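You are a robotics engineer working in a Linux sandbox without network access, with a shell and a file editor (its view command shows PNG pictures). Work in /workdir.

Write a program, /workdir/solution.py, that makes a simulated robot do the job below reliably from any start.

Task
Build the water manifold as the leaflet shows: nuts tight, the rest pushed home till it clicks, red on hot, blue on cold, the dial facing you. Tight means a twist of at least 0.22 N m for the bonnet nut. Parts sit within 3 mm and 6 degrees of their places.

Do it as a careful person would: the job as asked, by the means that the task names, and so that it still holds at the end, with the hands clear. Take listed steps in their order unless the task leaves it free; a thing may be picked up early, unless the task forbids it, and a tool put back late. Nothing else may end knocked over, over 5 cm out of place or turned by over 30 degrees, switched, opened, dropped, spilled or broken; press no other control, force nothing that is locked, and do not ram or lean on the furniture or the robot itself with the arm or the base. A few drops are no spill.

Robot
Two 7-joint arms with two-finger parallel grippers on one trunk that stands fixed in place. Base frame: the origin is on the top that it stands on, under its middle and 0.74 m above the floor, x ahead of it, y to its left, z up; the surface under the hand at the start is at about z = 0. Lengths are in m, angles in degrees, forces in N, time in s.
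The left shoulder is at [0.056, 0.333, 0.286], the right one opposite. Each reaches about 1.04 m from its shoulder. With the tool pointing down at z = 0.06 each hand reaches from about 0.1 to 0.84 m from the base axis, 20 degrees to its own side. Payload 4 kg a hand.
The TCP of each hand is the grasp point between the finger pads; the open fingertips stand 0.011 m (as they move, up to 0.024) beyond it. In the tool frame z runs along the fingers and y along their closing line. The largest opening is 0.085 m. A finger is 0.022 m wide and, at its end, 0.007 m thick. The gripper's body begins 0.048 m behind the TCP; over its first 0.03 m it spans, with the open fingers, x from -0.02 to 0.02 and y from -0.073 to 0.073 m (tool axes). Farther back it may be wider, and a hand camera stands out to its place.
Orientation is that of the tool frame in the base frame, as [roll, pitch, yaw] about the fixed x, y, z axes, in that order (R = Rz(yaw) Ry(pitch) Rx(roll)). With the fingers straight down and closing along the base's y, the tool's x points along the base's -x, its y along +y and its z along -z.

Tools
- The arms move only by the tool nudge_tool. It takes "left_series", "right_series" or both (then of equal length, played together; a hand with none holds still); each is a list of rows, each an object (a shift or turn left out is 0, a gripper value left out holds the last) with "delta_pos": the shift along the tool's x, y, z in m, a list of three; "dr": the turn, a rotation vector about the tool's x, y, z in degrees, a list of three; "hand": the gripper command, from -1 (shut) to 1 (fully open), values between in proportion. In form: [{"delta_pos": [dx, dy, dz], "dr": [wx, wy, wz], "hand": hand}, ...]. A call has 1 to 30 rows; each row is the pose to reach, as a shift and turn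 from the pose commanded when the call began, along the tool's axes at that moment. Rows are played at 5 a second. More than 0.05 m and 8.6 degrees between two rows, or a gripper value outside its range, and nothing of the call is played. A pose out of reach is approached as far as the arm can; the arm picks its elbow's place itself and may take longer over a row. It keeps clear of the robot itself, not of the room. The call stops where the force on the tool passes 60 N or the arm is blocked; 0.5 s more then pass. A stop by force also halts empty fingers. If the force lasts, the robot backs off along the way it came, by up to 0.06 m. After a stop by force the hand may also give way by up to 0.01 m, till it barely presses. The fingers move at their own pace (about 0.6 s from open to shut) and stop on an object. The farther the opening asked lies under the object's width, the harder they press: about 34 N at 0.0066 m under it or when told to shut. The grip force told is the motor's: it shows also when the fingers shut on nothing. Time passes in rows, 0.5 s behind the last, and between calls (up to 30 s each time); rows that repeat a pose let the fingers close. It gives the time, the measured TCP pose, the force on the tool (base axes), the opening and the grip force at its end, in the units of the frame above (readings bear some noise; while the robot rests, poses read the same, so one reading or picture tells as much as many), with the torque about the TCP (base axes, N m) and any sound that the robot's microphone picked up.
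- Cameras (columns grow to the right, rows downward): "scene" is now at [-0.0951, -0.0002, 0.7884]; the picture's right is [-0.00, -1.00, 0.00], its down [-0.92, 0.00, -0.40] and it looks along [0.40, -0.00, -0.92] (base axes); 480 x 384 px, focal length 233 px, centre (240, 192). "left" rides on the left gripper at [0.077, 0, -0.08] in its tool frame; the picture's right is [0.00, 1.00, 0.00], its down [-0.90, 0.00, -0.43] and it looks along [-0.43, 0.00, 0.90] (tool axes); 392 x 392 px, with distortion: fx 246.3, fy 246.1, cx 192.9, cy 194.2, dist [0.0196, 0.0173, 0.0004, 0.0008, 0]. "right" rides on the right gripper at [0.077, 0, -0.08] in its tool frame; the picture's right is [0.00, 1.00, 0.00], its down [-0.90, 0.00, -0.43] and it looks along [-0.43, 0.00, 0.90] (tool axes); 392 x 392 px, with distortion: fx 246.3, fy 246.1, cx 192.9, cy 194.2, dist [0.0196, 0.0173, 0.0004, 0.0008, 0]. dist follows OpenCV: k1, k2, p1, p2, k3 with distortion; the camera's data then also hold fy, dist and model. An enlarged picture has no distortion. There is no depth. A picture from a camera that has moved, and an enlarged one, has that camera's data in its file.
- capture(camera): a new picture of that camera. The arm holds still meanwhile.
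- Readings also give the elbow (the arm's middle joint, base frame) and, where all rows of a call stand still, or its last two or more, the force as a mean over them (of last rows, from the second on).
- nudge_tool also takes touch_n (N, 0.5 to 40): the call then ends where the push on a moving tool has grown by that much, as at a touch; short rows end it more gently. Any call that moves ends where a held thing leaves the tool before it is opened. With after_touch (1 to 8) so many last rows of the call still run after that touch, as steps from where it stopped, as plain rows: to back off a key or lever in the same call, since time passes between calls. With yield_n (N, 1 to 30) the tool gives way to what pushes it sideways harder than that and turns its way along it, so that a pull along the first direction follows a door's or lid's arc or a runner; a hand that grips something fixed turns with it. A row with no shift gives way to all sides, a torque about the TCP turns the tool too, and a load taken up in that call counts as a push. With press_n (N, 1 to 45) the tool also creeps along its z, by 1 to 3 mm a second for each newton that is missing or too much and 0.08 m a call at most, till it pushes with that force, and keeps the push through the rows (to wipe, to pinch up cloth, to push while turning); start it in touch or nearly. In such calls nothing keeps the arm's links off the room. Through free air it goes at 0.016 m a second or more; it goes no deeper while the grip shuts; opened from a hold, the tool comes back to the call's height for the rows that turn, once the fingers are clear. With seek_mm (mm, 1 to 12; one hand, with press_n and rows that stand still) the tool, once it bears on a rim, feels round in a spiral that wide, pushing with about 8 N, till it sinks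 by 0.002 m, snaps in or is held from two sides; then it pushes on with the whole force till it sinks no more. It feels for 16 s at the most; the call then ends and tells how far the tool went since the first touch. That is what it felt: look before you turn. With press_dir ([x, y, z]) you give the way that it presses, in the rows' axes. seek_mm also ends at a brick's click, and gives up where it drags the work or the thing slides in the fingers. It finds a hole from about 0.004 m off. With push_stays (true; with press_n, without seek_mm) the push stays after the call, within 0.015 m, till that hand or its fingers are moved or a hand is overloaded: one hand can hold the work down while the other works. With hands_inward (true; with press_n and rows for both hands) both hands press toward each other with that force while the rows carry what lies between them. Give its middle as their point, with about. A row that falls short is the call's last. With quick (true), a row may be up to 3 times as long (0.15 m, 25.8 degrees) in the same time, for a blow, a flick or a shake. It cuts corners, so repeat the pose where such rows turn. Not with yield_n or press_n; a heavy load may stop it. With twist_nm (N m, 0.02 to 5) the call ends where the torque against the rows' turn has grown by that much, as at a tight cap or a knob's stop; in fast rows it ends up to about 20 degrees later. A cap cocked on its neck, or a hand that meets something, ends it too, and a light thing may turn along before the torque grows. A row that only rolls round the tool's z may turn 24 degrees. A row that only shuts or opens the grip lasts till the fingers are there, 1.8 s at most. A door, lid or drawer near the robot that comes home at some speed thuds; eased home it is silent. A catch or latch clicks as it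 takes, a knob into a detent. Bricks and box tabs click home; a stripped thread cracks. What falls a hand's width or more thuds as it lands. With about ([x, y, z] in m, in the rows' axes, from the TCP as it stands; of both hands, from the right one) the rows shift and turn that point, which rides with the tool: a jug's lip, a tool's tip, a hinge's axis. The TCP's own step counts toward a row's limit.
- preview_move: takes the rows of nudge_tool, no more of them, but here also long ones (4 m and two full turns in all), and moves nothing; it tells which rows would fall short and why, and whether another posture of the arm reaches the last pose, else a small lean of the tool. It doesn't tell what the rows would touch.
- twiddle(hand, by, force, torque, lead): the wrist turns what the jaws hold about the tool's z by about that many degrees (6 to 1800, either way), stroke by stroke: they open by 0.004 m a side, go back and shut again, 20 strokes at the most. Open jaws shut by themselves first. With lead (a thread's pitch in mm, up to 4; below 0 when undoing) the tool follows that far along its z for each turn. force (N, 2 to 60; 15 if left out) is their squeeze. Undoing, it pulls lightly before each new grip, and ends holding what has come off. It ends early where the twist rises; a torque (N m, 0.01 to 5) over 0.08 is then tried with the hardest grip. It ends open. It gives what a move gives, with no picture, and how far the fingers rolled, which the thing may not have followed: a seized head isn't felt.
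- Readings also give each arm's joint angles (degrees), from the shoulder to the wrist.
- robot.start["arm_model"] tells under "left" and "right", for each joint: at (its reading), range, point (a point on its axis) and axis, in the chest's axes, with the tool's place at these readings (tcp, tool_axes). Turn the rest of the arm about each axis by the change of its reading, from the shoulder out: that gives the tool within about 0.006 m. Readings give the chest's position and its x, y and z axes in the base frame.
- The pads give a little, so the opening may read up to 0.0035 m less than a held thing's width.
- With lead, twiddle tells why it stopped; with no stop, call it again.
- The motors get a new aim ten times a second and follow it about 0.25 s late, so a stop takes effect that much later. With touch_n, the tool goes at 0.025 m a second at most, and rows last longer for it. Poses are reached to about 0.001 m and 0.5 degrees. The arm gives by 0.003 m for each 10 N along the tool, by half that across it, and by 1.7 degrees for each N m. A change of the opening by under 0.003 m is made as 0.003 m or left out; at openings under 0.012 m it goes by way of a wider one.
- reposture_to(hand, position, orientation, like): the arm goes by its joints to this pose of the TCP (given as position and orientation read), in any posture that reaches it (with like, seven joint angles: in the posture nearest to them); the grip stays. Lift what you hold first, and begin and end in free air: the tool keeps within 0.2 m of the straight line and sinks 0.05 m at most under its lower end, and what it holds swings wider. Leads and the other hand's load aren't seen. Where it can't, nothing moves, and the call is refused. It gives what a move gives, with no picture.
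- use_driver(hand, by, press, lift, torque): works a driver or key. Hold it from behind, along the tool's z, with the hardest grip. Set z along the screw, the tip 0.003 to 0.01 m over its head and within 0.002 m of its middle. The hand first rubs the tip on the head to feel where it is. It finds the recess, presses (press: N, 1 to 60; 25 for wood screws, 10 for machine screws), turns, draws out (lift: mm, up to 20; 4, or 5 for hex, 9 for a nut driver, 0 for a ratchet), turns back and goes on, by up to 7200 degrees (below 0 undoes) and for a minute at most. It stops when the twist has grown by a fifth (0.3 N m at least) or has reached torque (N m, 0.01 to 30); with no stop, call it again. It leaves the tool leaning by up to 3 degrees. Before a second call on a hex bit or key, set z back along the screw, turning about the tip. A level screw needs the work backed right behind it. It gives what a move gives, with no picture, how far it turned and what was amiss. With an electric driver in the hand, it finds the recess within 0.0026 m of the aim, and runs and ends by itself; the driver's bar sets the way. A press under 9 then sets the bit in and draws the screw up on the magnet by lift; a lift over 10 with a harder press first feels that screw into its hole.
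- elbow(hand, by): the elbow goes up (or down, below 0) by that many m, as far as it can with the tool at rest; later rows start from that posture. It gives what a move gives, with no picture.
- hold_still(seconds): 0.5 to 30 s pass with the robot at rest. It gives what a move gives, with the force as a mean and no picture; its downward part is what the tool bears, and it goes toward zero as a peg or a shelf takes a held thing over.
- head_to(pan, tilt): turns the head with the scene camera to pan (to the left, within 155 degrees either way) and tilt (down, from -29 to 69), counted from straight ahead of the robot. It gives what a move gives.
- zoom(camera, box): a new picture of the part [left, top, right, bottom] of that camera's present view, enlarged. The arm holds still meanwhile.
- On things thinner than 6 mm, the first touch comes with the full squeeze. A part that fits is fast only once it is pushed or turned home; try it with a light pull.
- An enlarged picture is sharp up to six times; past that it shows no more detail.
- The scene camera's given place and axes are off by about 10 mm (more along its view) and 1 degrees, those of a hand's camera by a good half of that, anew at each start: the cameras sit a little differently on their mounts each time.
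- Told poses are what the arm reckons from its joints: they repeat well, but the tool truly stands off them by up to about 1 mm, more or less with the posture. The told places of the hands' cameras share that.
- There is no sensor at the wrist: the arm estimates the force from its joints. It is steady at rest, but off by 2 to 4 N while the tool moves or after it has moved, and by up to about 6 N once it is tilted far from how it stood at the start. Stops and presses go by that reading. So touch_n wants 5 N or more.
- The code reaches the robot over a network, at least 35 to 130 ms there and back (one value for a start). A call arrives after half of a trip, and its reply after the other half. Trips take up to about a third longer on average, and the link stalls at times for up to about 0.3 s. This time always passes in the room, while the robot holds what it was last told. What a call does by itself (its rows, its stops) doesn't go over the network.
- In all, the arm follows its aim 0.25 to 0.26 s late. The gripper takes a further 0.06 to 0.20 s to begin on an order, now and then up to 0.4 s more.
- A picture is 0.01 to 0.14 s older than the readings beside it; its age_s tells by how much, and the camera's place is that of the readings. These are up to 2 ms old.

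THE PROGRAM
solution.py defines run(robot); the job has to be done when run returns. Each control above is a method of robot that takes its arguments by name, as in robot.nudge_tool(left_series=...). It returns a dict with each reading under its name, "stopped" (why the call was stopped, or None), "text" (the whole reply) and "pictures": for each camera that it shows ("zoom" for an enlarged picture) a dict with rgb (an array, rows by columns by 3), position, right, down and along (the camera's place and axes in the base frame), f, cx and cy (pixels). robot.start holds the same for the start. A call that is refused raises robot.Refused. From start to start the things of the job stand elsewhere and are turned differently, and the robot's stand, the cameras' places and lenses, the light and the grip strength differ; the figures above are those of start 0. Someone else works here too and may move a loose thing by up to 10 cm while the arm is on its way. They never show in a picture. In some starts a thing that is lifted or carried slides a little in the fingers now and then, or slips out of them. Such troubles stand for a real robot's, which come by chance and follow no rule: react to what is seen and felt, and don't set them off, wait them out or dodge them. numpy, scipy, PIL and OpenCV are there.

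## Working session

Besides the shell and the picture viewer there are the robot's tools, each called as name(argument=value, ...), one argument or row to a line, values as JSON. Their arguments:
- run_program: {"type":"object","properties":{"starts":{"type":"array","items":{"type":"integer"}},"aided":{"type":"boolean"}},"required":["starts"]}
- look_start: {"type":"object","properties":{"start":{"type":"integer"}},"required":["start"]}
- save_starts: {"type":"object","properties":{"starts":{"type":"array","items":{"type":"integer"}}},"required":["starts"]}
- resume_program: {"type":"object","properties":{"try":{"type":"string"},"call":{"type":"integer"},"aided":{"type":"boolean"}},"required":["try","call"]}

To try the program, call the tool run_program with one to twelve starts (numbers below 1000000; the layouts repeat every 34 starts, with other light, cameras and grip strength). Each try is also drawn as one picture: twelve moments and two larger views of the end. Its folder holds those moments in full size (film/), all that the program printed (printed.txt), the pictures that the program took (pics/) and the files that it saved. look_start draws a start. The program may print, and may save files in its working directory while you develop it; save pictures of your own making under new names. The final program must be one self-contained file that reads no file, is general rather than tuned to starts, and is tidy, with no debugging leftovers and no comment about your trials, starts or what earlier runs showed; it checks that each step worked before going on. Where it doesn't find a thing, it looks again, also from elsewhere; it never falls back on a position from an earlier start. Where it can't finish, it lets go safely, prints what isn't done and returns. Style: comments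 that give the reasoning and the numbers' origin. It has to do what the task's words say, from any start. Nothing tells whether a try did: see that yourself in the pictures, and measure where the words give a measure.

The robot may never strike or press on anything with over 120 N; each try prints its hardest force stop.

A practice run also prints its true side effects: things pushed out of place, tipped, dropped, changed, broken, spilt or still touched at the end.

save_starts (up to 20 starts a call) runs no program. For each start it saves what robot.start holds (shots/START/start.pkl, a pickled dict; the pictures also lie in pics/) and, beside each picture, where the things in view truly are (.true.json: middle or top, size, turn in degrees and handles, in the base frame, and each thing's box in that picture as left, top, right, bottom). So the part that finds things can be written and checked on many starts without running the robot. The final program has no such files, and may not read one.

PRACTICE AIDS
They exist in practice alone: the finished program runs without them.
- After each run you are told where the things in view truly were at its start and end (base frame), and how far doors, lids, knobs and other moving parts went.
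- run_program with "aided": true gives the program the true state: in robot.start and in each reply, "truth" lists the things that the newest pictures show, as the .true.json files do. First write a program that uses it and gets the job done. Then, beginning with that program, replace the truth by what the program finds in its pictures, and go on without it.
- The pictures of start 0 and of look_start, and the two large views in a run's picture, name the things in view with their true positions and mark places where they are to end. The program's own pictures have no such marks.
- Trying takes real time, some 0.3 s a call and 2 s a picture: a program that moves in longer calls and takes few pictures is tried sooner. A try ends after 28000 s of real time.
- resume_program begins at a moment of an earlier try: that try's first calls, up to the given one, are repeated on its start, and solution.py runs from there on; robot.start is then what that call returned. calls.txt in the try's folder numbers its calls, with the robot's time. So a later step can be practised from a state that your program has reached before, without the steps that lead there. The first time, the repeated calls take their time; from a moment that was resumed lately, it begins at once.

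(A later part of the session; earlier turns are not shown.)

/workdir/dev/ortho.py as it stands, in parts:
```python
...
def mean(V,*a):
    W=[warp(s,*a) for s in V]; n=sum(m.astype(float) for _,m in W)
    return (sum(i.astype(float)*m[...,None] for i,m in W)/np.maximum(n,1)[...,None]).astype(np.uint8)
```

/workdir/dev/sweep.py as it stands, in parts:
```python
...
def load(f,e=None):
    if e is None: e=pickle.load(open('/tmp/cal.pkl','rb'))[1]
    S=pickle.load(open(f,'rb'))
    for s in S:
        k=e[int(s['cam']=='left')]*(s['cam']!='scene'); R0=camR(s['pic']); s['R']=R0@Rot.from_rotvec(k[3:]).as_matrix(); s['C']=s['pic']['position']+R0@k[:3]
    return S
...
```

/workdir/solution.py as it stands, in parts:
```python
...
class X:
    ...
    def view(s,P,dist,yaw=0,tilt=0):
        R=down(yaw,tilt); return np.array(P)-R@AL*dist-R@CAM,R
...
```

View /tmp/a.png

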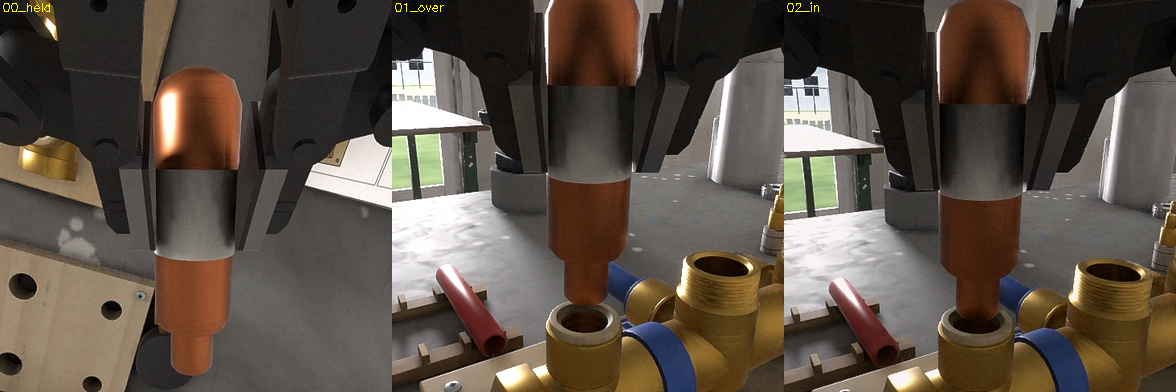

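```bash
mkdir -p /workdir/src; cd /workdir
cat > src/1_geometry.py <<'EOF'
"""Builds the water manifold as its leaflet shows.

The leaflet's order is: cartridges, bonnet nuts, valve wheels, pipe stubs, hammer arresters, gauge.
The program finds the manifold and calibrates its cameras on it. Then it takes each part through
one cycle: look, plan, grasp, measure the part in the fingers, put it in, make it fast, check it.

Unless said otherwise, places are in the bench frame: its origin is on the bench top under the
middle of the manifold, x points to the back of the board, y to the hot end, z up. Poses are 4 x 4
matrices, lengths are in m and angles in degrees. The tables of dimensions are in mm.
"""
import itertools
import math

import cv2
import numpy as np
from scipy import ndimage
from scipy.optimize import least_squares
from scipy.spatial.transform import Rotation

MM = 0.001
X, Y, Z = np.eye(3)


class Setback(Exception):
    """A step did not work out; the caller looks again and tries anew."""


# ------------------------------------------------------------------------------------------------
# Geometry
# ------------------------------------------------------------------------------------------------

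def norm(v):
    return np.linalg.norm(v, axis=-1)


def unit(v):
    return v / np.maximum(norm(v), 1e-12)[..., None]


def frame(rotation=np.eye(3), position=(0, 0, 0)):
    pose = np.eye(4)
    pose[:3, :3], pose[:3, 3] = rotation, position
    return pose


def shift(offset):
    return frame(position=offset)


def turn(axis, degrees):
    return frame(Rotation.from_rotvec(np.asarray(axis) * degrees, degrees=True).as_matrix())


def small_move(six):
    """The pose made of a shift (first three numbers) and a rotation vector in degrees."""
    return frame(cv2.Rodrigues(np.radians(np.asarray(six[3:], float)))[0], six[:3])


def about(point, move):
    """The same move, with its rotation taken about a point."""
    return shift(point) @ move @ shift(-np.asarray(point))


def inverse(pose):
    return frame(pose[:3, :3].T, -pose[:3, :3].T @ pose[:3, 3])


def apply(pose, points):
    """Points carried by one pose, or by each of a stack of poses."""
    if pose.ndim == 2:
        return points @ pose[:3, :3].T + pose[:3, 3]
    return points @ pose[:, :3, :3].transpose(0, 2, 1) + pose[:, None, :3, 3]


def rotation_between(a, b):
    """The rotation vector (degrees, in the axes of pose a) that leads from pose a to pose b."""
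    return Rotation.from_matrix(a[:3, :3].T @ b[:3, :3]).as_rotvec(degrees=True)


def angle_between(u, v):
    return math.degrees(math.acos(np.clip(unit(u) @ unit(v), -1, 1)))


def align(u, v):
    """The least rotation that takes direction u to direction v."""
    axis = np.cross(u, v)
    if norm(axis) < 1e-9:
        axis = np.cross(u, (0.36, 0.48, 0.8))
    return turn(unit(axis), angle_between(u, v))


def between(a, b, share):
    """The pose that share of the way from a to b."""
    turned = a @ small_move([0, 0, 0, *(rotation_between(a, b) * share)])
    return frame(turned[:3, :3], a[:3, 3] + (b[:3, 3] - a[:3, 3]) * share)


def box(x, y, z, pose=np.eye(4)):
    """A solid box from its three ranges in mm."""
    low, high = np.sort(np.array([x, y, z], float).T * MM, axis=0)
    return pose @ shift((low + high) / 2), (high - low) / 2, False


def rod(a, b, radius):
    """A solid cylinder from its two ends and radius in mm."""
    a, b = np.array(a, float) * MM, np.array(b, float) * MM
    half = np.array([radius * MM, radius * MM, norm(b - a) / 2])
    return shift((a + b) / 2) @ align(Z, b - a), half, True


def moved(pose, solids):
    return [(pose @ place, half, is_round) for place, half, is_round in solids]


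def distance(solids, points, within=0.1):
    """Signed distance from each point to the nearest solid, cut off at `within`."""
    flat = points.reshape(-1, 3).astype(np.float32)
    nearest = np.full(len(flat), within, np.float32)
    low, high = flat.min(0) - within, flat.max(0) + within
    for pose, half, is_round in solids:
        extent = abs(pose[:3, :3]) @ half
        if (pose[:3, 3] + extent < low).any() or (pose[:3, 3] - extent > high).any():
            continue
        x, y, z = abs(pose[:3, :3].T.astype(np.float32) @ (flat - np.float32(pose[:3, 3])).T)
        a, b, c = np.float32(half)
        over = (np.hypot(x, y) - a, z - c) if is_round else (x - a, y - b, z - c)
        outside = np.sqrt(sum(np.maximum(o, 0) ** 2 for o in over))
        nearest = np.minimum(nearest, outside + np.minimum(np.maximum.reduce(over), 0))
    return nearest.reshape(points.shape[:-1])


def hidden(solids, eye, points, skin=0.7 * MM):
    """Which points have a solid between them and the eye. Each solid is shrunk by `skin`, so that
    it doesn't hide its own surface."""
    blocked = np.zeros(len(points), bool)
    for pose, half, is_round in solids:
        half = half - skin
        start = (eye - pose[:3, 3]) @ pose[:3, :3]
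        way = (points - eye) @ pose[:3, :3] + 1e-12
        first, second = (-half - start) / way, (half - start) / way
        enter, leave = np.minimum(first, second), np.maximum(first, second)
        if is_round:
            a, b = (way[:, :2] ** 2).sum(1), way[:, :2] @ start[:2]
            square = b * b - a * (start[:2] @ start[:2] - half[0] ** 2)
            root = np.sqrt(np.maximum(square, 0))
            enter[:, 0], leave[:, 0] = (-b - root) / a, (-b + root) / a
        blocked |= np.maximum(enter.max(1), 0) < np.minimum(leave.min(1), 1)
    return blocked


EOF
cat > src/2_kit.py <<'EOF'
# ------------------------------------------------------------------------------------------------
# The kit. All its dimensions were measured in calibrated, enlarged pictures.
# ------------------------------------------------------------------------------------------------

MATERIALS = RED, BLUE, COPPER, BRASS, PALE, DARK, WOOD, ANY = range(8)

VALVES = ((134.7, RED), (67.9, RED), (-67.9, BLUE), (-134.7, BLUE))  # y, and hot or cold
ARRESTER_SOCKETS, GAUGE_SOCKET = (199.6, -199.6), -2.95              # y
CLIPS = ((162, RED), (101, RED), (-33, BLUE), (-162, BLUE))          # y
BOARD_X, BOARD_Y, BOARD_TOP = (-74.2, 49.5), (-243.8, 243.8), 18
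BLOCK_X, BLOCK_Y, BLOCK_TOP = (-37, 87), (292, 416), 21              # one each side
PIPE_Z, NECK_TOP, SOCKET_TOP, PORT_FACE = 45.6, 85, 79.6, -46.3
BENCH_X, BENCH_Y = (-460, 350), (-600, 600)


def fixture_solids():
    """Everything that is screwed to the bench."""
    solids = [box(BOARD_X, BOARD_Y, (-5, BOARD_TOP)), rod((0, -232, PIPE_Z), (0, 232, PIPE_Z), 16.5)]
    solids += [box((-25, 25), (y - 8, y + 8), (0, 44)) for y, _ in CLIPS]
    solids += [rod((0, y - 8, PIPE_Z), (0, y + 8, PIPE_Z), 19) for y, _ in CLIPS]
    for y, _ in VALVES:
        solids += [rod((0, y, PIPE_Z), (0, y, 73), 16.5), rod((0, y, 70), (0, y, NECK_TOP), 15),
                   rod((0, y, PIPE_Z), (PORT_FACE, y, PIPE_Z), 13.2)]
    solids += [rod((0, y, PIPE_Z), (0, y, SOCKET_TOP), 12.8) for y in (*ARRESTER_SOCKETS, GAUGE_SOCKET)]
    for side in (1, -1):
        solids.append(box(BLOCK_X, np.multiply(BLOCK_Y, side), (-5, BLOCK_TOP)))
        for x in (-107, -167):  # the stubs' cradles: two rails with a peg each side of a stub
            solids.append(box((x - 6, x + 6), (180 * side, 268 * side), (-5, 8)))
            solids += [box((x - 6, x + 6), (y * side - 1.5, y * side + 1.5), (0, 15))
                       for y in (190.5, 213.5, 234.5, 257.5)]
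    return solids


FIXTURES = fixture_solids()
# The leaflet leans back 34 degrees on a stand. The bench is in a corner: one wall is behind it and
# one at its cold end. These are drawn about 10 mm too near, since they are only to be kept clear of.
LEAFLET = [box((0, 20), (-205, 225), (-20, 350), shift((0.122, 0, 0)) @ turn(Y, 34)),
           box((200, 370), (-190, 210), (0, 120))]
WALLS = [box((360, 900), (-900, 1500), (-500, 2000)), box((-1500, 900), (-1200, -615), (-500, 2000))]
BENCH = [box((-1500, 900), (-900, 900), (-300, 0))]


def circle(pose, radius, z, count):
    """Points and tangents of a circle about a pose's z axis (mm)."""
    a = (np.arange(count) + 0.5) * 2 * np.pi / count
    outward = np.stack([np.cos(a), np.sin(a), 0 * a], 1)
    return apply(pose, (outward * radius + Z * z) * MM), np.cross(Z, outward) @ pose[:3, :3].T


def line(a, b, count):
    """Points and tangents of a line (mm)."""
    a, b = np.array(a, float) * MM, np.array(b, float) * MM
    return a + ((np.arange(count) + 0.5) / count)[:, None] * (b - a), np.tile(unit(b - a), (count, 1))


def rectangle(x, y, z, spacing):
    corners = np.array([(x[0], y[0], z), (x[1], y[0], z), (x[1], y[1], z), (x[0], y[1], z)], float)
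    return [line(a, b, max(2, int(norm(b - a) / spacing)))
            for a, b in zip(corners, np.roll(corners, 1, 0))]


def gather(curves):
    """Joins ((points, tangents), material) entries into three arrays."""
    return (np.vstack([c[0] for c, _ in curves]), np.vstack([c[1] for c, _ in curves]),
            np.concatenate([np.full(len(c[0]), material) for c, material in curves]))


class BenchModel:
    """The sharp edges and the colours of the fixtures, on which the cameras are calibrated."""
    solids = FIXTURES
    centre = np.zeros(3)

    def __init__(self):
        curves = [(side, WOOD) for side in rectangle(BOARD_X, BOARD_Y, BOARD_TOP, 12)]
        patches = []
        for y, colour in VALVES:
            curves += [(side, colour)
                       for side in rectangle((-69.8, -57.3), (y - 28.8, y + 28.8), BOARD_TOP + 0.2, 5)]
            curves.append((circle(shift(Y * y * MM), 10.5, 83.2, 20), BRASS))
            port = shift(np.array([0, y, PIPE_Z]) * MM) @ turn(Y, 90)
            curves.append((circle(port, 8.5, -44.3, 16), colour))
            patches += [((x, y + dy, BOARD_TOP), colour) for x in (-68, -59) for dy in range(-24, 25, 8)]
            patches += [((x, y, 58), BRASS) for x in (-40, -30, -20)]
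        for y in (*ARRESTER_SOCKETS, GAUGE_SOCKET):
            curves.append((circle(shift(Y * y * MM), 8.0, 78.2, 28), ANY))
        for y, colour in CLIPS:
            patches += [((x, y + dy, 62), colour) for x in (-10, -3, 3, 10) for dy in (-4, 4)]
        patches += [((x, y, BOARD_TOP), WOOD) for x in (-68, -50) for y in (-235, -190, -20, 20, 190, 235)]
        for side in (1, -1):
            curves += [(edge, WOOD)
                       for edge in rectangle(BLOCK_X, np.multiply(BLOCK_Y, side), BLOCK_TOP, 12)]
            patches += [((x, y * side, BLOCK_TOP), WOOD) for x in (-28, 25, 78) for y in (301, 354, 407)]
        points, tangents, materials = gather(curves)
        self.outline = points, tangents, materials
        self.patches = np.array([p for p, _ in patches]) * MM, np.array([m for _, m in patches])
        # The bores are not part of the solids, so their rims are tested for sight a little higher up.
        self.lookouts = points + np.where(points[:, 2:] > 70 * MM, Z * 2.5 * MM, 0)
        self.lookouts[abs(points[:, 2] - PIPE_Z * MM) < 10 * MM] -= X * 2.5 * MM

    def edges(self, eye):
        seen = ~hidden(self.solids, eye, self.lookouts)
        return tuple(a[seen] for a in self.outline)


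class Kind:
    """One kind of loose part, made of cylinders. Its z runs from the end that goes in first.

    A body is (pose of its axis, cylinders, rings, faces): cylinders are (from z, to z, radius,
    material), rings are circular edges (z, radius, material), and faces are flat coloured rings
    (z, radius, material, which way it faces).
    """

    def __init__(self, name, family, count, bodies, rests):
        self.name, self.family, self.count, self.bodies = name, family, count, bodies
        self.solids = [solid for pose, cylinders, _, _ in bodies for z0, z1, radius, _ in cylinders
                       for solid in moved(pose, [rod(Z * z0, Z * z1, radius)])]
        self.rings = gather([(circle(pose, radius, z, int(14 + 1.6 * radius)), material)
                             for pose, _, rings, _ in bodies for z, radius, material in rings])
        skin, hull = [], []
        for pose, cylinders, _, faces in bodies:
            for z0, z1, radius, material in cylinders:
                for z in np.linspace(z0 + 2, z1 - 2, 2 + int((z1 - z0) / 9)):
                    points, tangents = circle(pose, radius, z, int(5 + 0.6 * radius))
                    skin.append(((points, np.cross(tangents, pose[:3, 2])), material))
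                hull += [circle(pose, radius, z, int(4 + 0.8 * radius))[0]
                         for z in np.linspace(z0, z1, 2 + int((z1 - z0) / 12))]
            for z, radius, material, way in faces:
                points = circle(pose, radius, z, int(2 + radius))[0]
                skin.append(((points, np.tile(pose[:3, 2] * way, (len(points), 1))), material))
        self.skin = gather(skin)  # points, outward normals, materials
        self.hull = np.vstack(hull)
        self.centre = (self.hull.min(0) + self.hull.max(0)) / 2
        self.radius = norm(self.hull - self.centre).max()
        # The ways it can rest on a level surface, with its centre over the origin.
        self.rests = {}
        for rest, (rotation, height) in rests.items():
            self.rests[rest] = shift(Z * height * MM) @ rotation @ shift(-self.centre)

    def edges(self, eye):
        """The edges that an eye at this place (in the part's frame) sees: rings and outlines."""
        curves = []
        for pose, cylinders, _, _ in self.bodies:
            x, y, _ = apply(inverse(pose), eye) / MM
            for z0, z1, radius, material in cylinders:
                if math.hypot(x, y) < 1.5 * radius:
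                    continue
                for side in (1, -1):
                    a = math.atan2(y, x) + side * math.acos(radius / math.hypot(x, y))
                    u, v = radius * math.cos(a), radius * math.sin(a)
                    points, tangents = line((u, v, z0 + 1), (u, v, z1 - 1), max(2, int((z1 - z0) / 2.5)))
                    curves.append(((apply(pose, points), tangents @ pose[:3, :3].T), material))
        joined = [np.concatenate(pair) for pair in zip(self.rings, gather(curves))] if curves else self.rings
        seen = ~hidden(self.solids, eye, joined[0], skin=0.4 * MM)
        return tuple(a[seen] for a in joined)


def make_kinds():
    same, over, lying = np.eye(4), turn(X, 180), turn(Y, 90)
    dial = shift(Z * 62 * MM) @ turn(Y, 90)  # the gauge's dial faces along the part's x

    def wheel(name, colour):
        return Kind(name, "wheel", 2,
                    [(same, [(0, 15.5, 19.6, colour), (15.5, 19, 16, colour)],
                      [(0, 19.4, colour), (15.5, 19.4, colour), (19.2, 6, colour)],
                      [(19, 2, PALE, 1), (19, 9.5, colour, 1), (19, 14, colour, 1),
                       (0, 11, colour, -1), (0, 16, colour, -1)])],
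                    {"upright": (same, 9.5), "inverted": (over, 9.5)})

    def stub(name, colour):
        return Kind(name, "stub", 2,
                    [(same, [(0, 100, 8, colour)], [(0, 7.6, colour), (100, 7.6, colour)], [])],
                    {"cradled": (lying, 16), "lying": (lying, 8)})

    return [
        Kind("valve cartridge", "cartridge", 4,
             [(same, [(0, 24, 10, PALE), (24, 40.5, 7, BRASS), (40.5, 52, 4.5, BRASS)],
               [(0.5, 9.8, PALE), (24, 10, PALE), (24, 7, BRASS), (40.5, 6.8, BRASS), (51.6, 4, BRASS)],
               [(52, 1.5, BRASS, 1)])],
             {"upright": (same, 26), "lying": (lying, 10)}),
        Kind("bonnet nut", "nut", 4,
             [(same, [(0, 15, 18.4, ANY)], [(0, 18.4, ANY), (15, 18.2, ANY), (15, 7.5, ANY), (0, 15.3, ANY)],
               [(15, 3, DARK, 1), (15, 11, PALE, 1), (15, 15, PALE, 1), (0, 17, PALE, -1)])],
             {"upright": (same, 7.5), "inverted": (over, 7.5)}),
        wheel("red valve wheel", RED), wheel("blue valve wheel", BLUE),
        stub("red pipe stub", RED), stub("blue pipe stub", BLUE),
        Kind("hammer arrester", "arrester", 2,
             [(same, [(0, 17, 7.5, COPPER), (17, 42.5, 13, COPPER), (42.5, 69.5, 13.1, PALE),
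                      (69.5, 88, 13, COPPER), (88, 96, 8, COPPER)],
               [(0.5, 7.2, COPPER), (18.5, 12.8, COPPER), (42.5, 13.1, COPPER), (69.5, 13.1, COPPER),
                (94, 8, COPPER)], [])],
             {"lying": (lying, 13)}),
        Kind("pressure gauge", "gauge", 1,
             [(same, [(0, 16, 7.5, COPPER), (16, 28, 11, BRASS), (28, 38, 6.5, BRASS)],
               [(0.5, 7.2, COPPER), (16, 11, BRASS), (28, 11, BRASS)], []),
              (dial, [(-11, 11, 25, DARK)], [(-11, 25, ANY), (11, 25, ANY), (11, 22.5, ANY)],
               [(11, 8, PALE, 1), (11, 16, PALE, 1), (-11, 8, DARK, -1), (-11, 19, DARK, -1)])],
             {"face down": (lying, 11), "face up": (turn(Y, -90), 11)}),
    ]


KINDS = {kind.name: kind for kind in make_kinds()}
BENCH_MODEL = BenchModel()


class Part:
    """A loose part as last seen. `pixel` is the size of a pixel there: the smaller, the surer."""

    def __init__(self, kind, pose, rest, score, pixel):
        self.kind, self.pose, self.rest, self.score, self.pixel = kind, pose, rest, score, pixel

    @property
    def centre(self):
        return apply(self.pose, self.kind.centre)

    @property
    def solids(self):
        return moved(self.pose, self.kind.solids)

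    def overlaps(self, other):
        return distance(other.solids, apply(self.pose, self.kind.hull * 0.6 + self.kind.centre * 0.4)).min() < 0


EOF
cat > src/3_vision.py <<'EOF'
# ------------------------------------------------------------------------------------------------
# Vision: models are placed by their colours first and then laid exactly on a picture's edges.
# ------------------------------------------------------------------------------------------------

def step(values, middle, width):
    """A soft step from 0 to 1."""
    return np.clip((values - middle) / width + 0.5, 0, 1)


def log_colour(rgb):
    """Log brightness and two log colour ratios: shade and exposure change only the first.
    The 10 that is added keeps the grain of dark pixels small."""
    red, green, blue = np.log(cv2.GaussianBlur(np.asarray(rgb, np.float32), (0, 0), 0.7) + 10).transpose(2, 0, 1)
    return np.dstack([(red + green + blue) / 3, red - green, green - blue])


def colour_cast(rgb):
    """The tint of a picture's greys: its commonest colour, since most of the room is grey."""
    colours = log_colour(rgb).reshape(-1, 3)[::7]
    ratios = colours[(colours[:, 0] > 3.9) & (colours[:, 0] < 5.4), 1:]
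    cast = np.median(ratios, axis=0)
    for reach in (0.2, 0.1, 0.07):
        cast = np.median(ratios[norm(ratios - cast) <= max(reach, norm(ratios - cast).min())], axis=0)
    return cast


class View:
    """An enlarged (so undistorted) picture with its camera's pose and what may block its sight."""

    def __init__(self, picture, camera, cast, blockers):
        self.camera, self.blockers = camera, blockers
        self.f = picture["f"]
        self.middle = np.array([picture["cx"], picture["cy"]]) - 0.5  # pixel 0 is centred at 0.5
        self.colours = log_colour(picture["rgb"]) - np.float32([0, *cast])
        self.size = np.array(self.colours.shape[1::-1])
        light, a, b = self.colours.transpose(2, 0, 1)
        strength, hue = np.hypot(a, b), np.degrees(np.arctan2(b, a))

        def tinted(centre, width, least):
            return step(strength, least, 0.2) * step(width - abs(hue - centre), 0, 10)

        grey = 1 - step(strength, 0.3, 0.2)
        usual = np.median(light[grey > 0.5]) if (grey > 0.5).any() else np.median(light)
        # Measured hues: red -4, blue -128, copper 43, brass 75, and wood 60 at a third of the strength.
        self.materials = np.dstack([
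            tinted(-8, 27, 0.45), tinted(-128, 35, 0.35), tinted(39, 20, 0.45), tinted(79, 20, 0.5),
            grey * (0.4 + 0.6 * step(light, usual + 0.1, 0.3)),
            grey * (0.2 + 0.8 * step(-light, 0.35 - usual, 0.3)),
            step(strength, 0.17, 0.1) * step(-strength, -0.65, 0.2) * step(30 - abs(hue - 60), 0, 10),
            np.ones_like(light)]).astype(np.float32)

    @property
    def eye(self):
        return self.camera[:3, 3]

    def project(self, points, camera=None):
        camera = self.camera if camera is None else camera
        local = (points - camera[:3, 3]) @ camera[:3, :3]
        return self.middle + self.f * local[..., :2] / np.maximum(local[..., 2:], 1e-3)

    def ray(self, pixel):
        return self.camera[:3, :3] @ np.append((pixel - self.middle) / self.f, 1)

    def pixel_size(self, point):
        return norm(point - self.eye) / self.f

    def frames(self, points, border=2):
        pixels = self.project(points)
        return ((pixels >= border) & (pixels < self.size - border)).all(-1)

    def shows(self, points, blockers=()):
        """Which points are in the picture with nothing known in front of them."""
        shown = self.frames(points)
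        if shown.any():
            shown[shown] = ~hidden([*self.blockers, *blockers], self.eye, points[shown])
        return shown

    def material_at(self, pixels, materials):
        u, v = np.moveaxis(np.clip(np.rint(pixels), 0, self.size - 1).astype(int), -1, 0)
        return self.materials[v, u, materials]

    def edge_profiles(self, pixels, normals, materials, reach):
        """How much of an edge of the given material there is at each step across each model point."""
        places = np.float32(pixels[:, None] + normals[:, None] * np.arange(-reach - 3, reach + 4)[:, None])
        colours = cv2.remap(self.colours, places, None, cv2.INTER_LINEAR, borderMode=cv2.BORDER_REPLICATE)
        change = norm(colours[:, 4:-2] - colours[:, 2:-4])
        member = self.material_at(places, np.where(np.isin(materials, (PALE, DARK)), ANY, materials)[:, None])
        beside = np.maximum(member[:, :-6], member[:, 6:])
        # Grain gives changes of about 0.04, and a clear edge 0.2 or more.
        return change ** 2 / (change ** 2 + 0.12 ** 2) * (0.25 + 0.75 * beside), change


def climb(score, spread, rounds=7, samples=250):
    """Maximises a score of many trial vectors at once, by sampling ever closer round the best.
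    The score is also told what share of the first spread is left."""
    chance = np.random.default_rng(0)
    best, root = np.zeros(len(spread)), np.diag(spread)
    for k in range(rounds):
        trials = best + chance.standard_normal((samples * (3 if k == 0 else 1), len(spread))) @ root.T
        trials[0] = best
        ranked = trials[np.argsort(-score(trials, 0.6 ** k))[:20]]
        best = ranked[:3].mean(0)
        scatter = (ranked - best).T @ (ranked - best) / len(ranked)
        root = np.linalg.cholesky(0.8 * scatter + 0.1 * root @ root.T + np.diag((spread * 1e-3) ** 2))
    return best


class EdgeMatch:
    """The edges of a model at one pose, and what a view shows across each of them."""

    def __init__(self, view, model, pose, blockers):
        points, tangents, materials = model.edges(apply(inverse(pose), view.eye))
        placed = apply(pose, points)
        seen = view.shows(placed, blockers)
        self.view, self.share_seen = view, seen.mean()
        self.points, self.materials = points[seen], materials[seen]
        self.pixels = view.project(placed[seen])
        along = view.project(placed[seen] + tangents[seen] @ pose[:3, :3].T * 1e-4) - self.pixels
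        self.normals = unit(along)[:, ::-1] * (1, -1)

    def offsets(self, pose, camera=None):
        """How far each point lies across its edge when the model is at another pose (pixels)."""
        return ((self.view.project(apply(pose, self.points), camera) - self.pixels) * self.normals).sum(1)

    def profiles(self, reach):
        return self.view.edge_profiles(self.pixels, self.normals, self.materials, reach)

    def nearest(self, reach):
        """The offset of the likeliest edge at each point, to a fraction of a pixel, and its weight."""
        profile, change = self.profiles(reach + 1)
        left, middle, right = change[:, :-2], change[:, 1:-1], change[:, 2:]
        steps = np.arange(-reach, reach + 1)
        worth = profile[:, 1:-1] * (middle >= left) * (middle > right) * np.exp(-(steps / reach) ** 2)
        at = np.arange(len(worth)), worth.argmax(1)
        fraction = 0.5 * (right[at] - left[at]) / np.maximum(2 * middle[at] - left[at] - right[at], 1e-6)
        return steps[at[1]] + np.clip(fraction, -0.5, 0.5), profile[:, 1:-1][at] * (worth[at] > 0)


def fit_edges(views, model, pose, freedoms, blockers=(), passes=(1.0, 0.3)):
    """Moves a model until its edges lie on those of the views.

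    Each freedom is a small move (shift and turn about the model's centre, in bench axes) as large
    as the doubt in that direction. Returns the pose, the share of the visible edges that are
    confirmed, and the share of the edges that are visible.
    """
    freedoms = np.array(freedoms, float)

    def displaced(amounts):
        return about(apply(pose, model.centre), small_move(amounts @ freedoms)) @ pose

    def linearise(amounts):
        matches = [EdgeMatch(view, model, displaced(amounts), blockers) for view in views]
        matches = [m for m in matches if len(m.points) >= 8]
        nudged = [displaced(amounts + 0.01 * e) for e in np.eye(len(freedoms))]
        return matches, [np.stack([m.offsets(p) * 100 for p in nudged], 1) for m in matches]

    amounts = np.zeros(len(freedoms))
    for share in passes:  # a search over all edges together cannot lock on to single wrong ones
        matches, slopes = linearise(amounts)
        if not matches:
            return pose, 0.0, 0.0
        slope = np.vstack(slopes)
        doubt = share * np.percentile(norm(slope), 80)
        reach = int(np.clip(2.5 * doubt, 4, 110))
        profile = np.vstack([m.profiles(reach)[0] for m in matches])
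        profile -= 0.5 * profile.mean(1, keepdims=True)
        rows = np.arange(len(profile))

        def score(trials, left):
            smooth = ndimage.gaussian_filter1d(profile, max(0.8, 0.25 * doubt * left), axis=1)
            at = np.clip(np.rint(trials @ slope.T) + reach, 0, 2 * reach).astype(int)
            return smooth[rows, at].mean(1) - 0.002 * ((amounts + trials) ** 2).sum(1)

        amounts = amounts + climb(score, np.full(len(freedoms), share))
    for reach in (4, 3, 2):
        matches, slopes = linearise(amounts)
        if not matches:
            return pose, 0.0, 0.0
        slope = np.vstack(slopes)
        offset, weight = map(np.concatenate, zip(*(m.nearest(reach) for m in matches)))
        change = np.zeros(len(freedoms))
        for _ in range(4):
            trust = weight / (1 + (offset - slope @ change) ** 2)
            change = np.linalg.solve(slope.T * trust @ slope + 2 * np.eye(len(freedoms)),
                                     slope.T @ (trust * offset) - 2 * amounts)
        amounts = amounts + change
    # An edge is confirmed within 0.6 mm, which is how well the models fit, or within a pixel.
    pose, confirmed = displaced(amounts), []
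    for match in matches:
        near = max(1, round(0.6 * MM / match.view.pixel_size(apply(pose, model.centre))))
        confirmed.append(EdgeMatch(match.view, model, pose, blockers).profiles(near)[0].max(1))
    return pose, float(np.concatenate(confirmed).mean()), max(m.share_seen for m in matches)


def freedoms(shifts=(), turns=(), length=0.0, degrees=0.0):
    """Shifts along and turns about the given directions, for fit_edges."""
    return ([[*(np.asarray(d) * length), 0, 0, 0] for d in shifts]
            + [[0, 0, 0, *(np.asarray(d) * degrees)] for d in turns])


def level_poses(trials):
    """Poses from rows of x, y and a turn about z."""
    cos, sin = np.cos(np.radians(trials[:, 2])), np.sin(np.radians(trials[:, 2]))
    poses = np.tile(np.eye(4), (len(trials), 1, 1))
    poses[:, 0, 0], poses[:, 0, 1], poses[:, 1, 0], poses[:, 1, 1] = cos, -sin, sin, cos
    poses[:, :2, 3] = trials[:, :2]
    return poses


def match_bench_colours(view, guesses, spread):
    """The level pose of the fixtures, near one of the guesses, that suits the colours best."""
    points, materials = BENCH_MODEL.patches

    def score(trials, blur):
        soft = cv2.GaussianBlur(view.materials, (0, 0), max(0.5, blur / view.pixel_size(where)))
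        total = []
        for chunk in np.array_split(trials, 1 + len(trials) // 3000):
            pixels = np.rint(view.project(apply(level_poses(chunk), points))).astype(int)
            inside = ((pixels >= 0) & (pixels < view.size)).all(-1)
            u, v = np.moveaxis(np.clip(pixels, 0, view.size - 1), -1, 0)
            total.append(np.where(inside, soft[v, u, materials], 0.15).mean(1))
        return np.concatenate(total)

    where = np.append(guesses[:, :2].mean(0), 0)
    results = []
    for guess in guesses[np.argsort(-score(guesses, 0.6 * spread[0]))[:4]]:
        best = guess + climb(lambda t, left: score(guess + t, 0.5 * spread[0] * left), np.array(spread))
        results.append((score(best[None], 0)[0], level_poses(best[None])[0]))
    return max(results, key=lambda r: r[0])


EOF
cat > dev/build.sh <<'EOF'
#!/bin/bash
# build.sh [dev tail files...]
cd /workdir; cat src/*.py "$@" > solution.py; cat src/*.py > dev/core.py
EOF
chmod +x dev/build.sh; dev/build.sh
cat > dev/viz.py <<'EOF'
import sys; sys.path.insert(0,'/workdir/dev')
import numpy as np, cv2, pickle, time
from core import *
np.set_printoptions(precision=4,suppress=True,linewidth=200)
def overlay(rgb,view,items,scale=2,crop=None,blockers=()):
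    im=cv2.resize(np.asarray(rgb),None,fx=scale,fy=scale,interpolation=cv2.INTER_CUBIC)
    for model,pose in items:
        m=EdgeMatch(view,model,pose,blockers)
        for u in m.pixels: cv2.circle(im,tuple(int(round(v)) for v in ((u+.5)*scale-.5)),1,(0,255,0),-1)
    return im
def stack(rows,f='/tmp/a.png'):
    R=[]
    for r in rows:
        h=max(i.shape[0] for i in r); R.append(np.hstack([np.pad(i,((0,h-i.shape[0]),(0,4),(0,0))) for i in r]))
    w=max(i.shape[1] for i in R); cv2.imwrite(f,np.vstack([np.pad(i,((0,4),(0,w-i.shape[1]),(0,0))) for i in R])[:,:,::-1])
def tiles(ims,cols,f='/tmp/a.png'): stack([ims[i:i+cols] for i in range(0,len(ims),cols)],f)
EOF
python3 - <<'EOF'
import sys; sys.path.insert(0,'/workdir/dev')
from viz import *
V,e=pickle.load(open('dev/cal0.pkl','rb')); B=inverse(shift([0.37485,0.045,0]))
ims=[]; res={}
for k,s in enumerate(V):
    v=View(s['pic'],B@frame(s['R'],s['C']),colour_cast(s['pic']['rgb']),[])
    t=time.time(); p,q,seen=fit_edges([v],BENCH_MODEL,small_move([0.005,-0.004,0.003,0.3,0.3,-0.5]),freedoms(np.eye(3),np.eye(3),0.006,0.7))
    print(k,p[:3,3]*1000,rotation_between(np.eye(4),p),round(q,2),round(seen,2),round(time.time()-t,2),colour_cast(s['pic']['rgb']))
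    if k in (0,13): ims.append(overlay(s['pic']['rgb'],v,[(BENCH_MODEL,np.eye(4))],2))
tiles(ims,2)
EOF
```

```text
0 [-0.084  -0.2141 -0.4151] [-0.1161  0.0476 -0.1178] 0.94 0.52 0.06 [0.0372 0.0443]
1 [-0.2229  0.0003  0.4542] [-0.0616  0.2148 -0.0593] 0.91 0.53 0.06 [0.0338 0.0418]
2 [-1.4397  0.1495  0.3945] [0.1694 0.7437 0.1554] 0.92 0.51 0.06 [0.0371 0.0371]
3 [-0.4159  0.0562 -0.0741] [0.0913 0.0792 0.0037] 0.9 0.57 0.06 [0.0362 0.0434]
4 [-0.2218  0.4192  0.6289] [ 0.0619  0.2362 -0.0597] 0.9 0.52 0.06 [0.0351 0.043 ]
5 [-0.3029  0.1075  0.5877] [ 0.1347  0.2866 -0.0452] 0.91 0.52 0.06 [0.035  0.0395]
6 [-0.485   0.0132 -0.262 ] [-0.1164  0.2752  0.0141] 0.83 0.59 0.06 [0.0318 0.0376]
7 [0.7424 0.378  2.0025] [ 0.4355  0.2204 -0.2577] 0.89 0.54 0.06 [0.0323 0.038 ]
8 [-0.0635  1.0804  1.0344] [ 0.1628  0.2259 -0.0719] 0.88 0.54 0.06 [0.0349 0.0402]
9 [-0.0986 -0.2596 -0.2836] [-0.1549  0.0631 -0.1714] 0.93 0.59 0.06 [0.037  0.0417]
10 [-0.4257 -0.0732  0.1901] [-0.1105  0.1533 -0.0538] 0.95 0.38 0.06 [0.039  0.0488]
11 [-0.2619 -0.0848 -0.343 ] [-0.1823  0.1536 -0.122 ] 0.95 0.51 0.06 [0.0408 0.0508]
12 [-0.3383 -0.0007  0.2159] [-0.1013  0.3016 -0.027 ] 0.95 0.52 0.06 [0.0372 0.047 ]
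13 [-1.1161 -0.1971  0.0067] [-0.1877  0.8645 -0.1718] 0.95 0.49 0.06 [0.0429 0.0466]
14 [-0.2509 -0.0541 -0.6868] [-0.1464  0.2088 -0.0961] 0.9 0.58 0.06 [0.0388 0.0476]
15 [-0.2652 -0.5155  0.6102] [-0.2438  0.2781 -0.0467] 0.93 0.53 0.06 [0.0386 0.0482]
16 [-0.2983 -0.0296  0.284 ] [-0.0762  0.2364 -0.0427] 0.96 0.52 0.06 [0.039  0.0508]
17 [-0.5762 -0.0924 -0.5321] [-0.0722  0.2423 -0.0572] 0.87 0.6 0.06 [0.0354 0.043 ]
18 [-0.1503 -0.0974  0.2061] [-0.1847  0.128  -0.0025] 0.94 0.54 0.06 [0.0369 0.0457]
19 [-0.2699 -0.9223  1.0155] [-0.3409  0.2706 -0.039 ] 0.89 0.55 0.06 [0.0359 0.0425]
20 [-0.2625 -0.1011 -0.0693] [-0.1626  0.1381 -0.048 ] 0.96 0.56 0.06 [0.0404 0.0489]
21 [-0.4813 -0.0473  0.2936] [-0.0633  0.2316 -0.0242] 0.96 0.35 0.05 [0.0433 0.0553]
```

View /tmp/a.png

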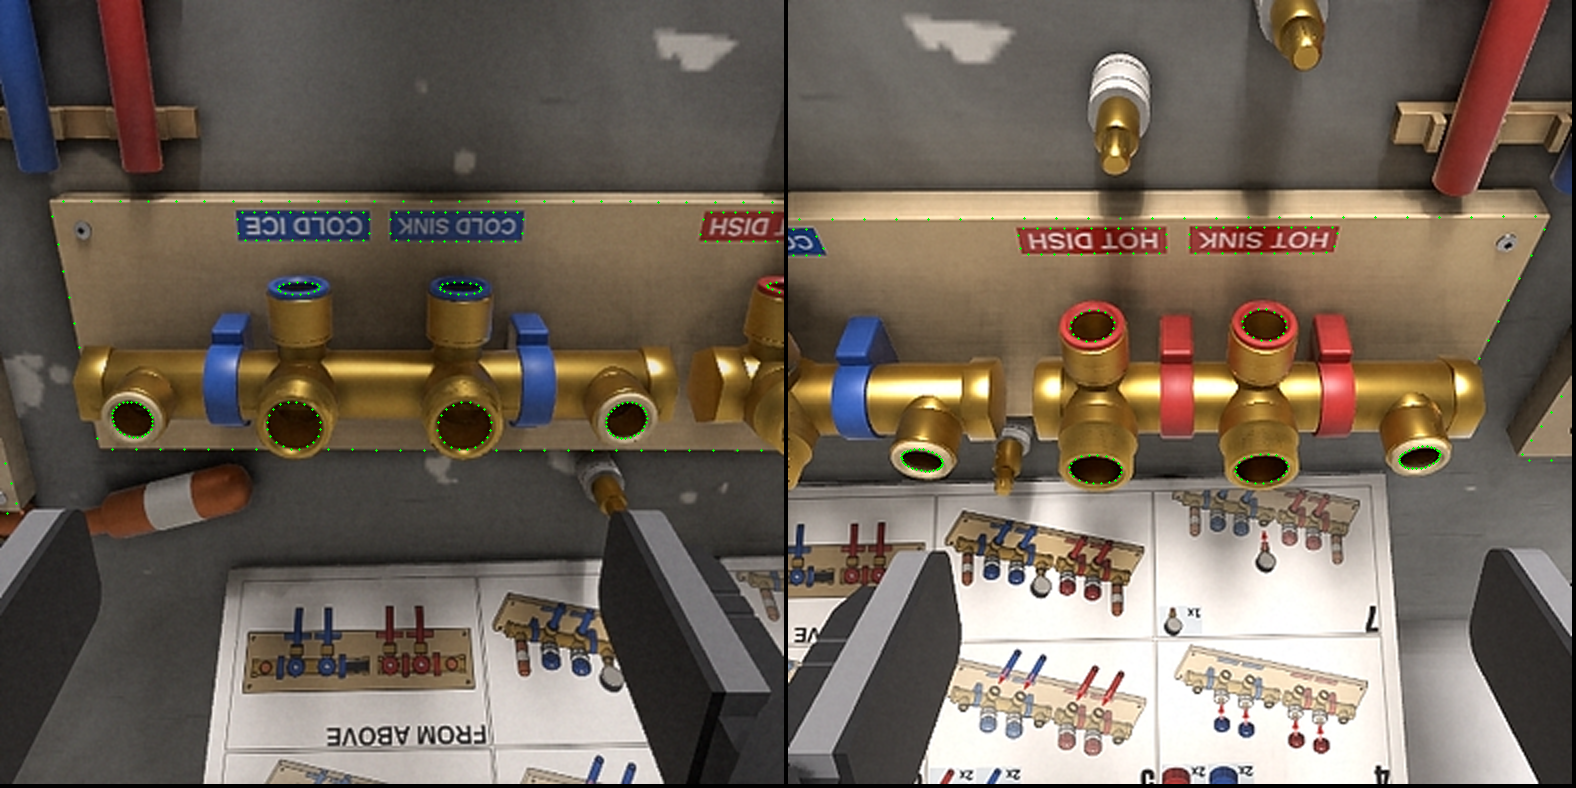

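```bash
cd /workdir; ls; ls src dev runs; wc -l src/* dev/*.py; cat dev/build.sh
```

```text
dev
pics
runs
shots
solution.py
src
start0
dev:
ba.py
base.py
build.sh
cal0.pkl
core.py
ortho.py
show.py
sweep.py
tile.py
viz.py

runs:
002_start1
003_start0
004_start0
005_start0
006_start0
007_start0
008_start0
009_start0
010_start0
011_start0
012_start0
013_start0
014_start0
015_start0

src:
1_geometry.py
2_kit.py
3_vision.py
  150 src/1_geometry.py
  222 src/2_kit.py
  231 src/3_vision.py
   47 dev/ba.py
   83 dev/base.py
  603 dev/core.py
   12 dev/ortho.py
    8 dev/show.py
   56 dev/sweep.py
   16 dev/tile.py
   16 dev/viz.py
 1444 total
#!/bin/bash
# build.sh [dev tail files...]
cd /workdir; cat src/*.py "$@" > solution.py; cat src/*.py > dev/core.py
```

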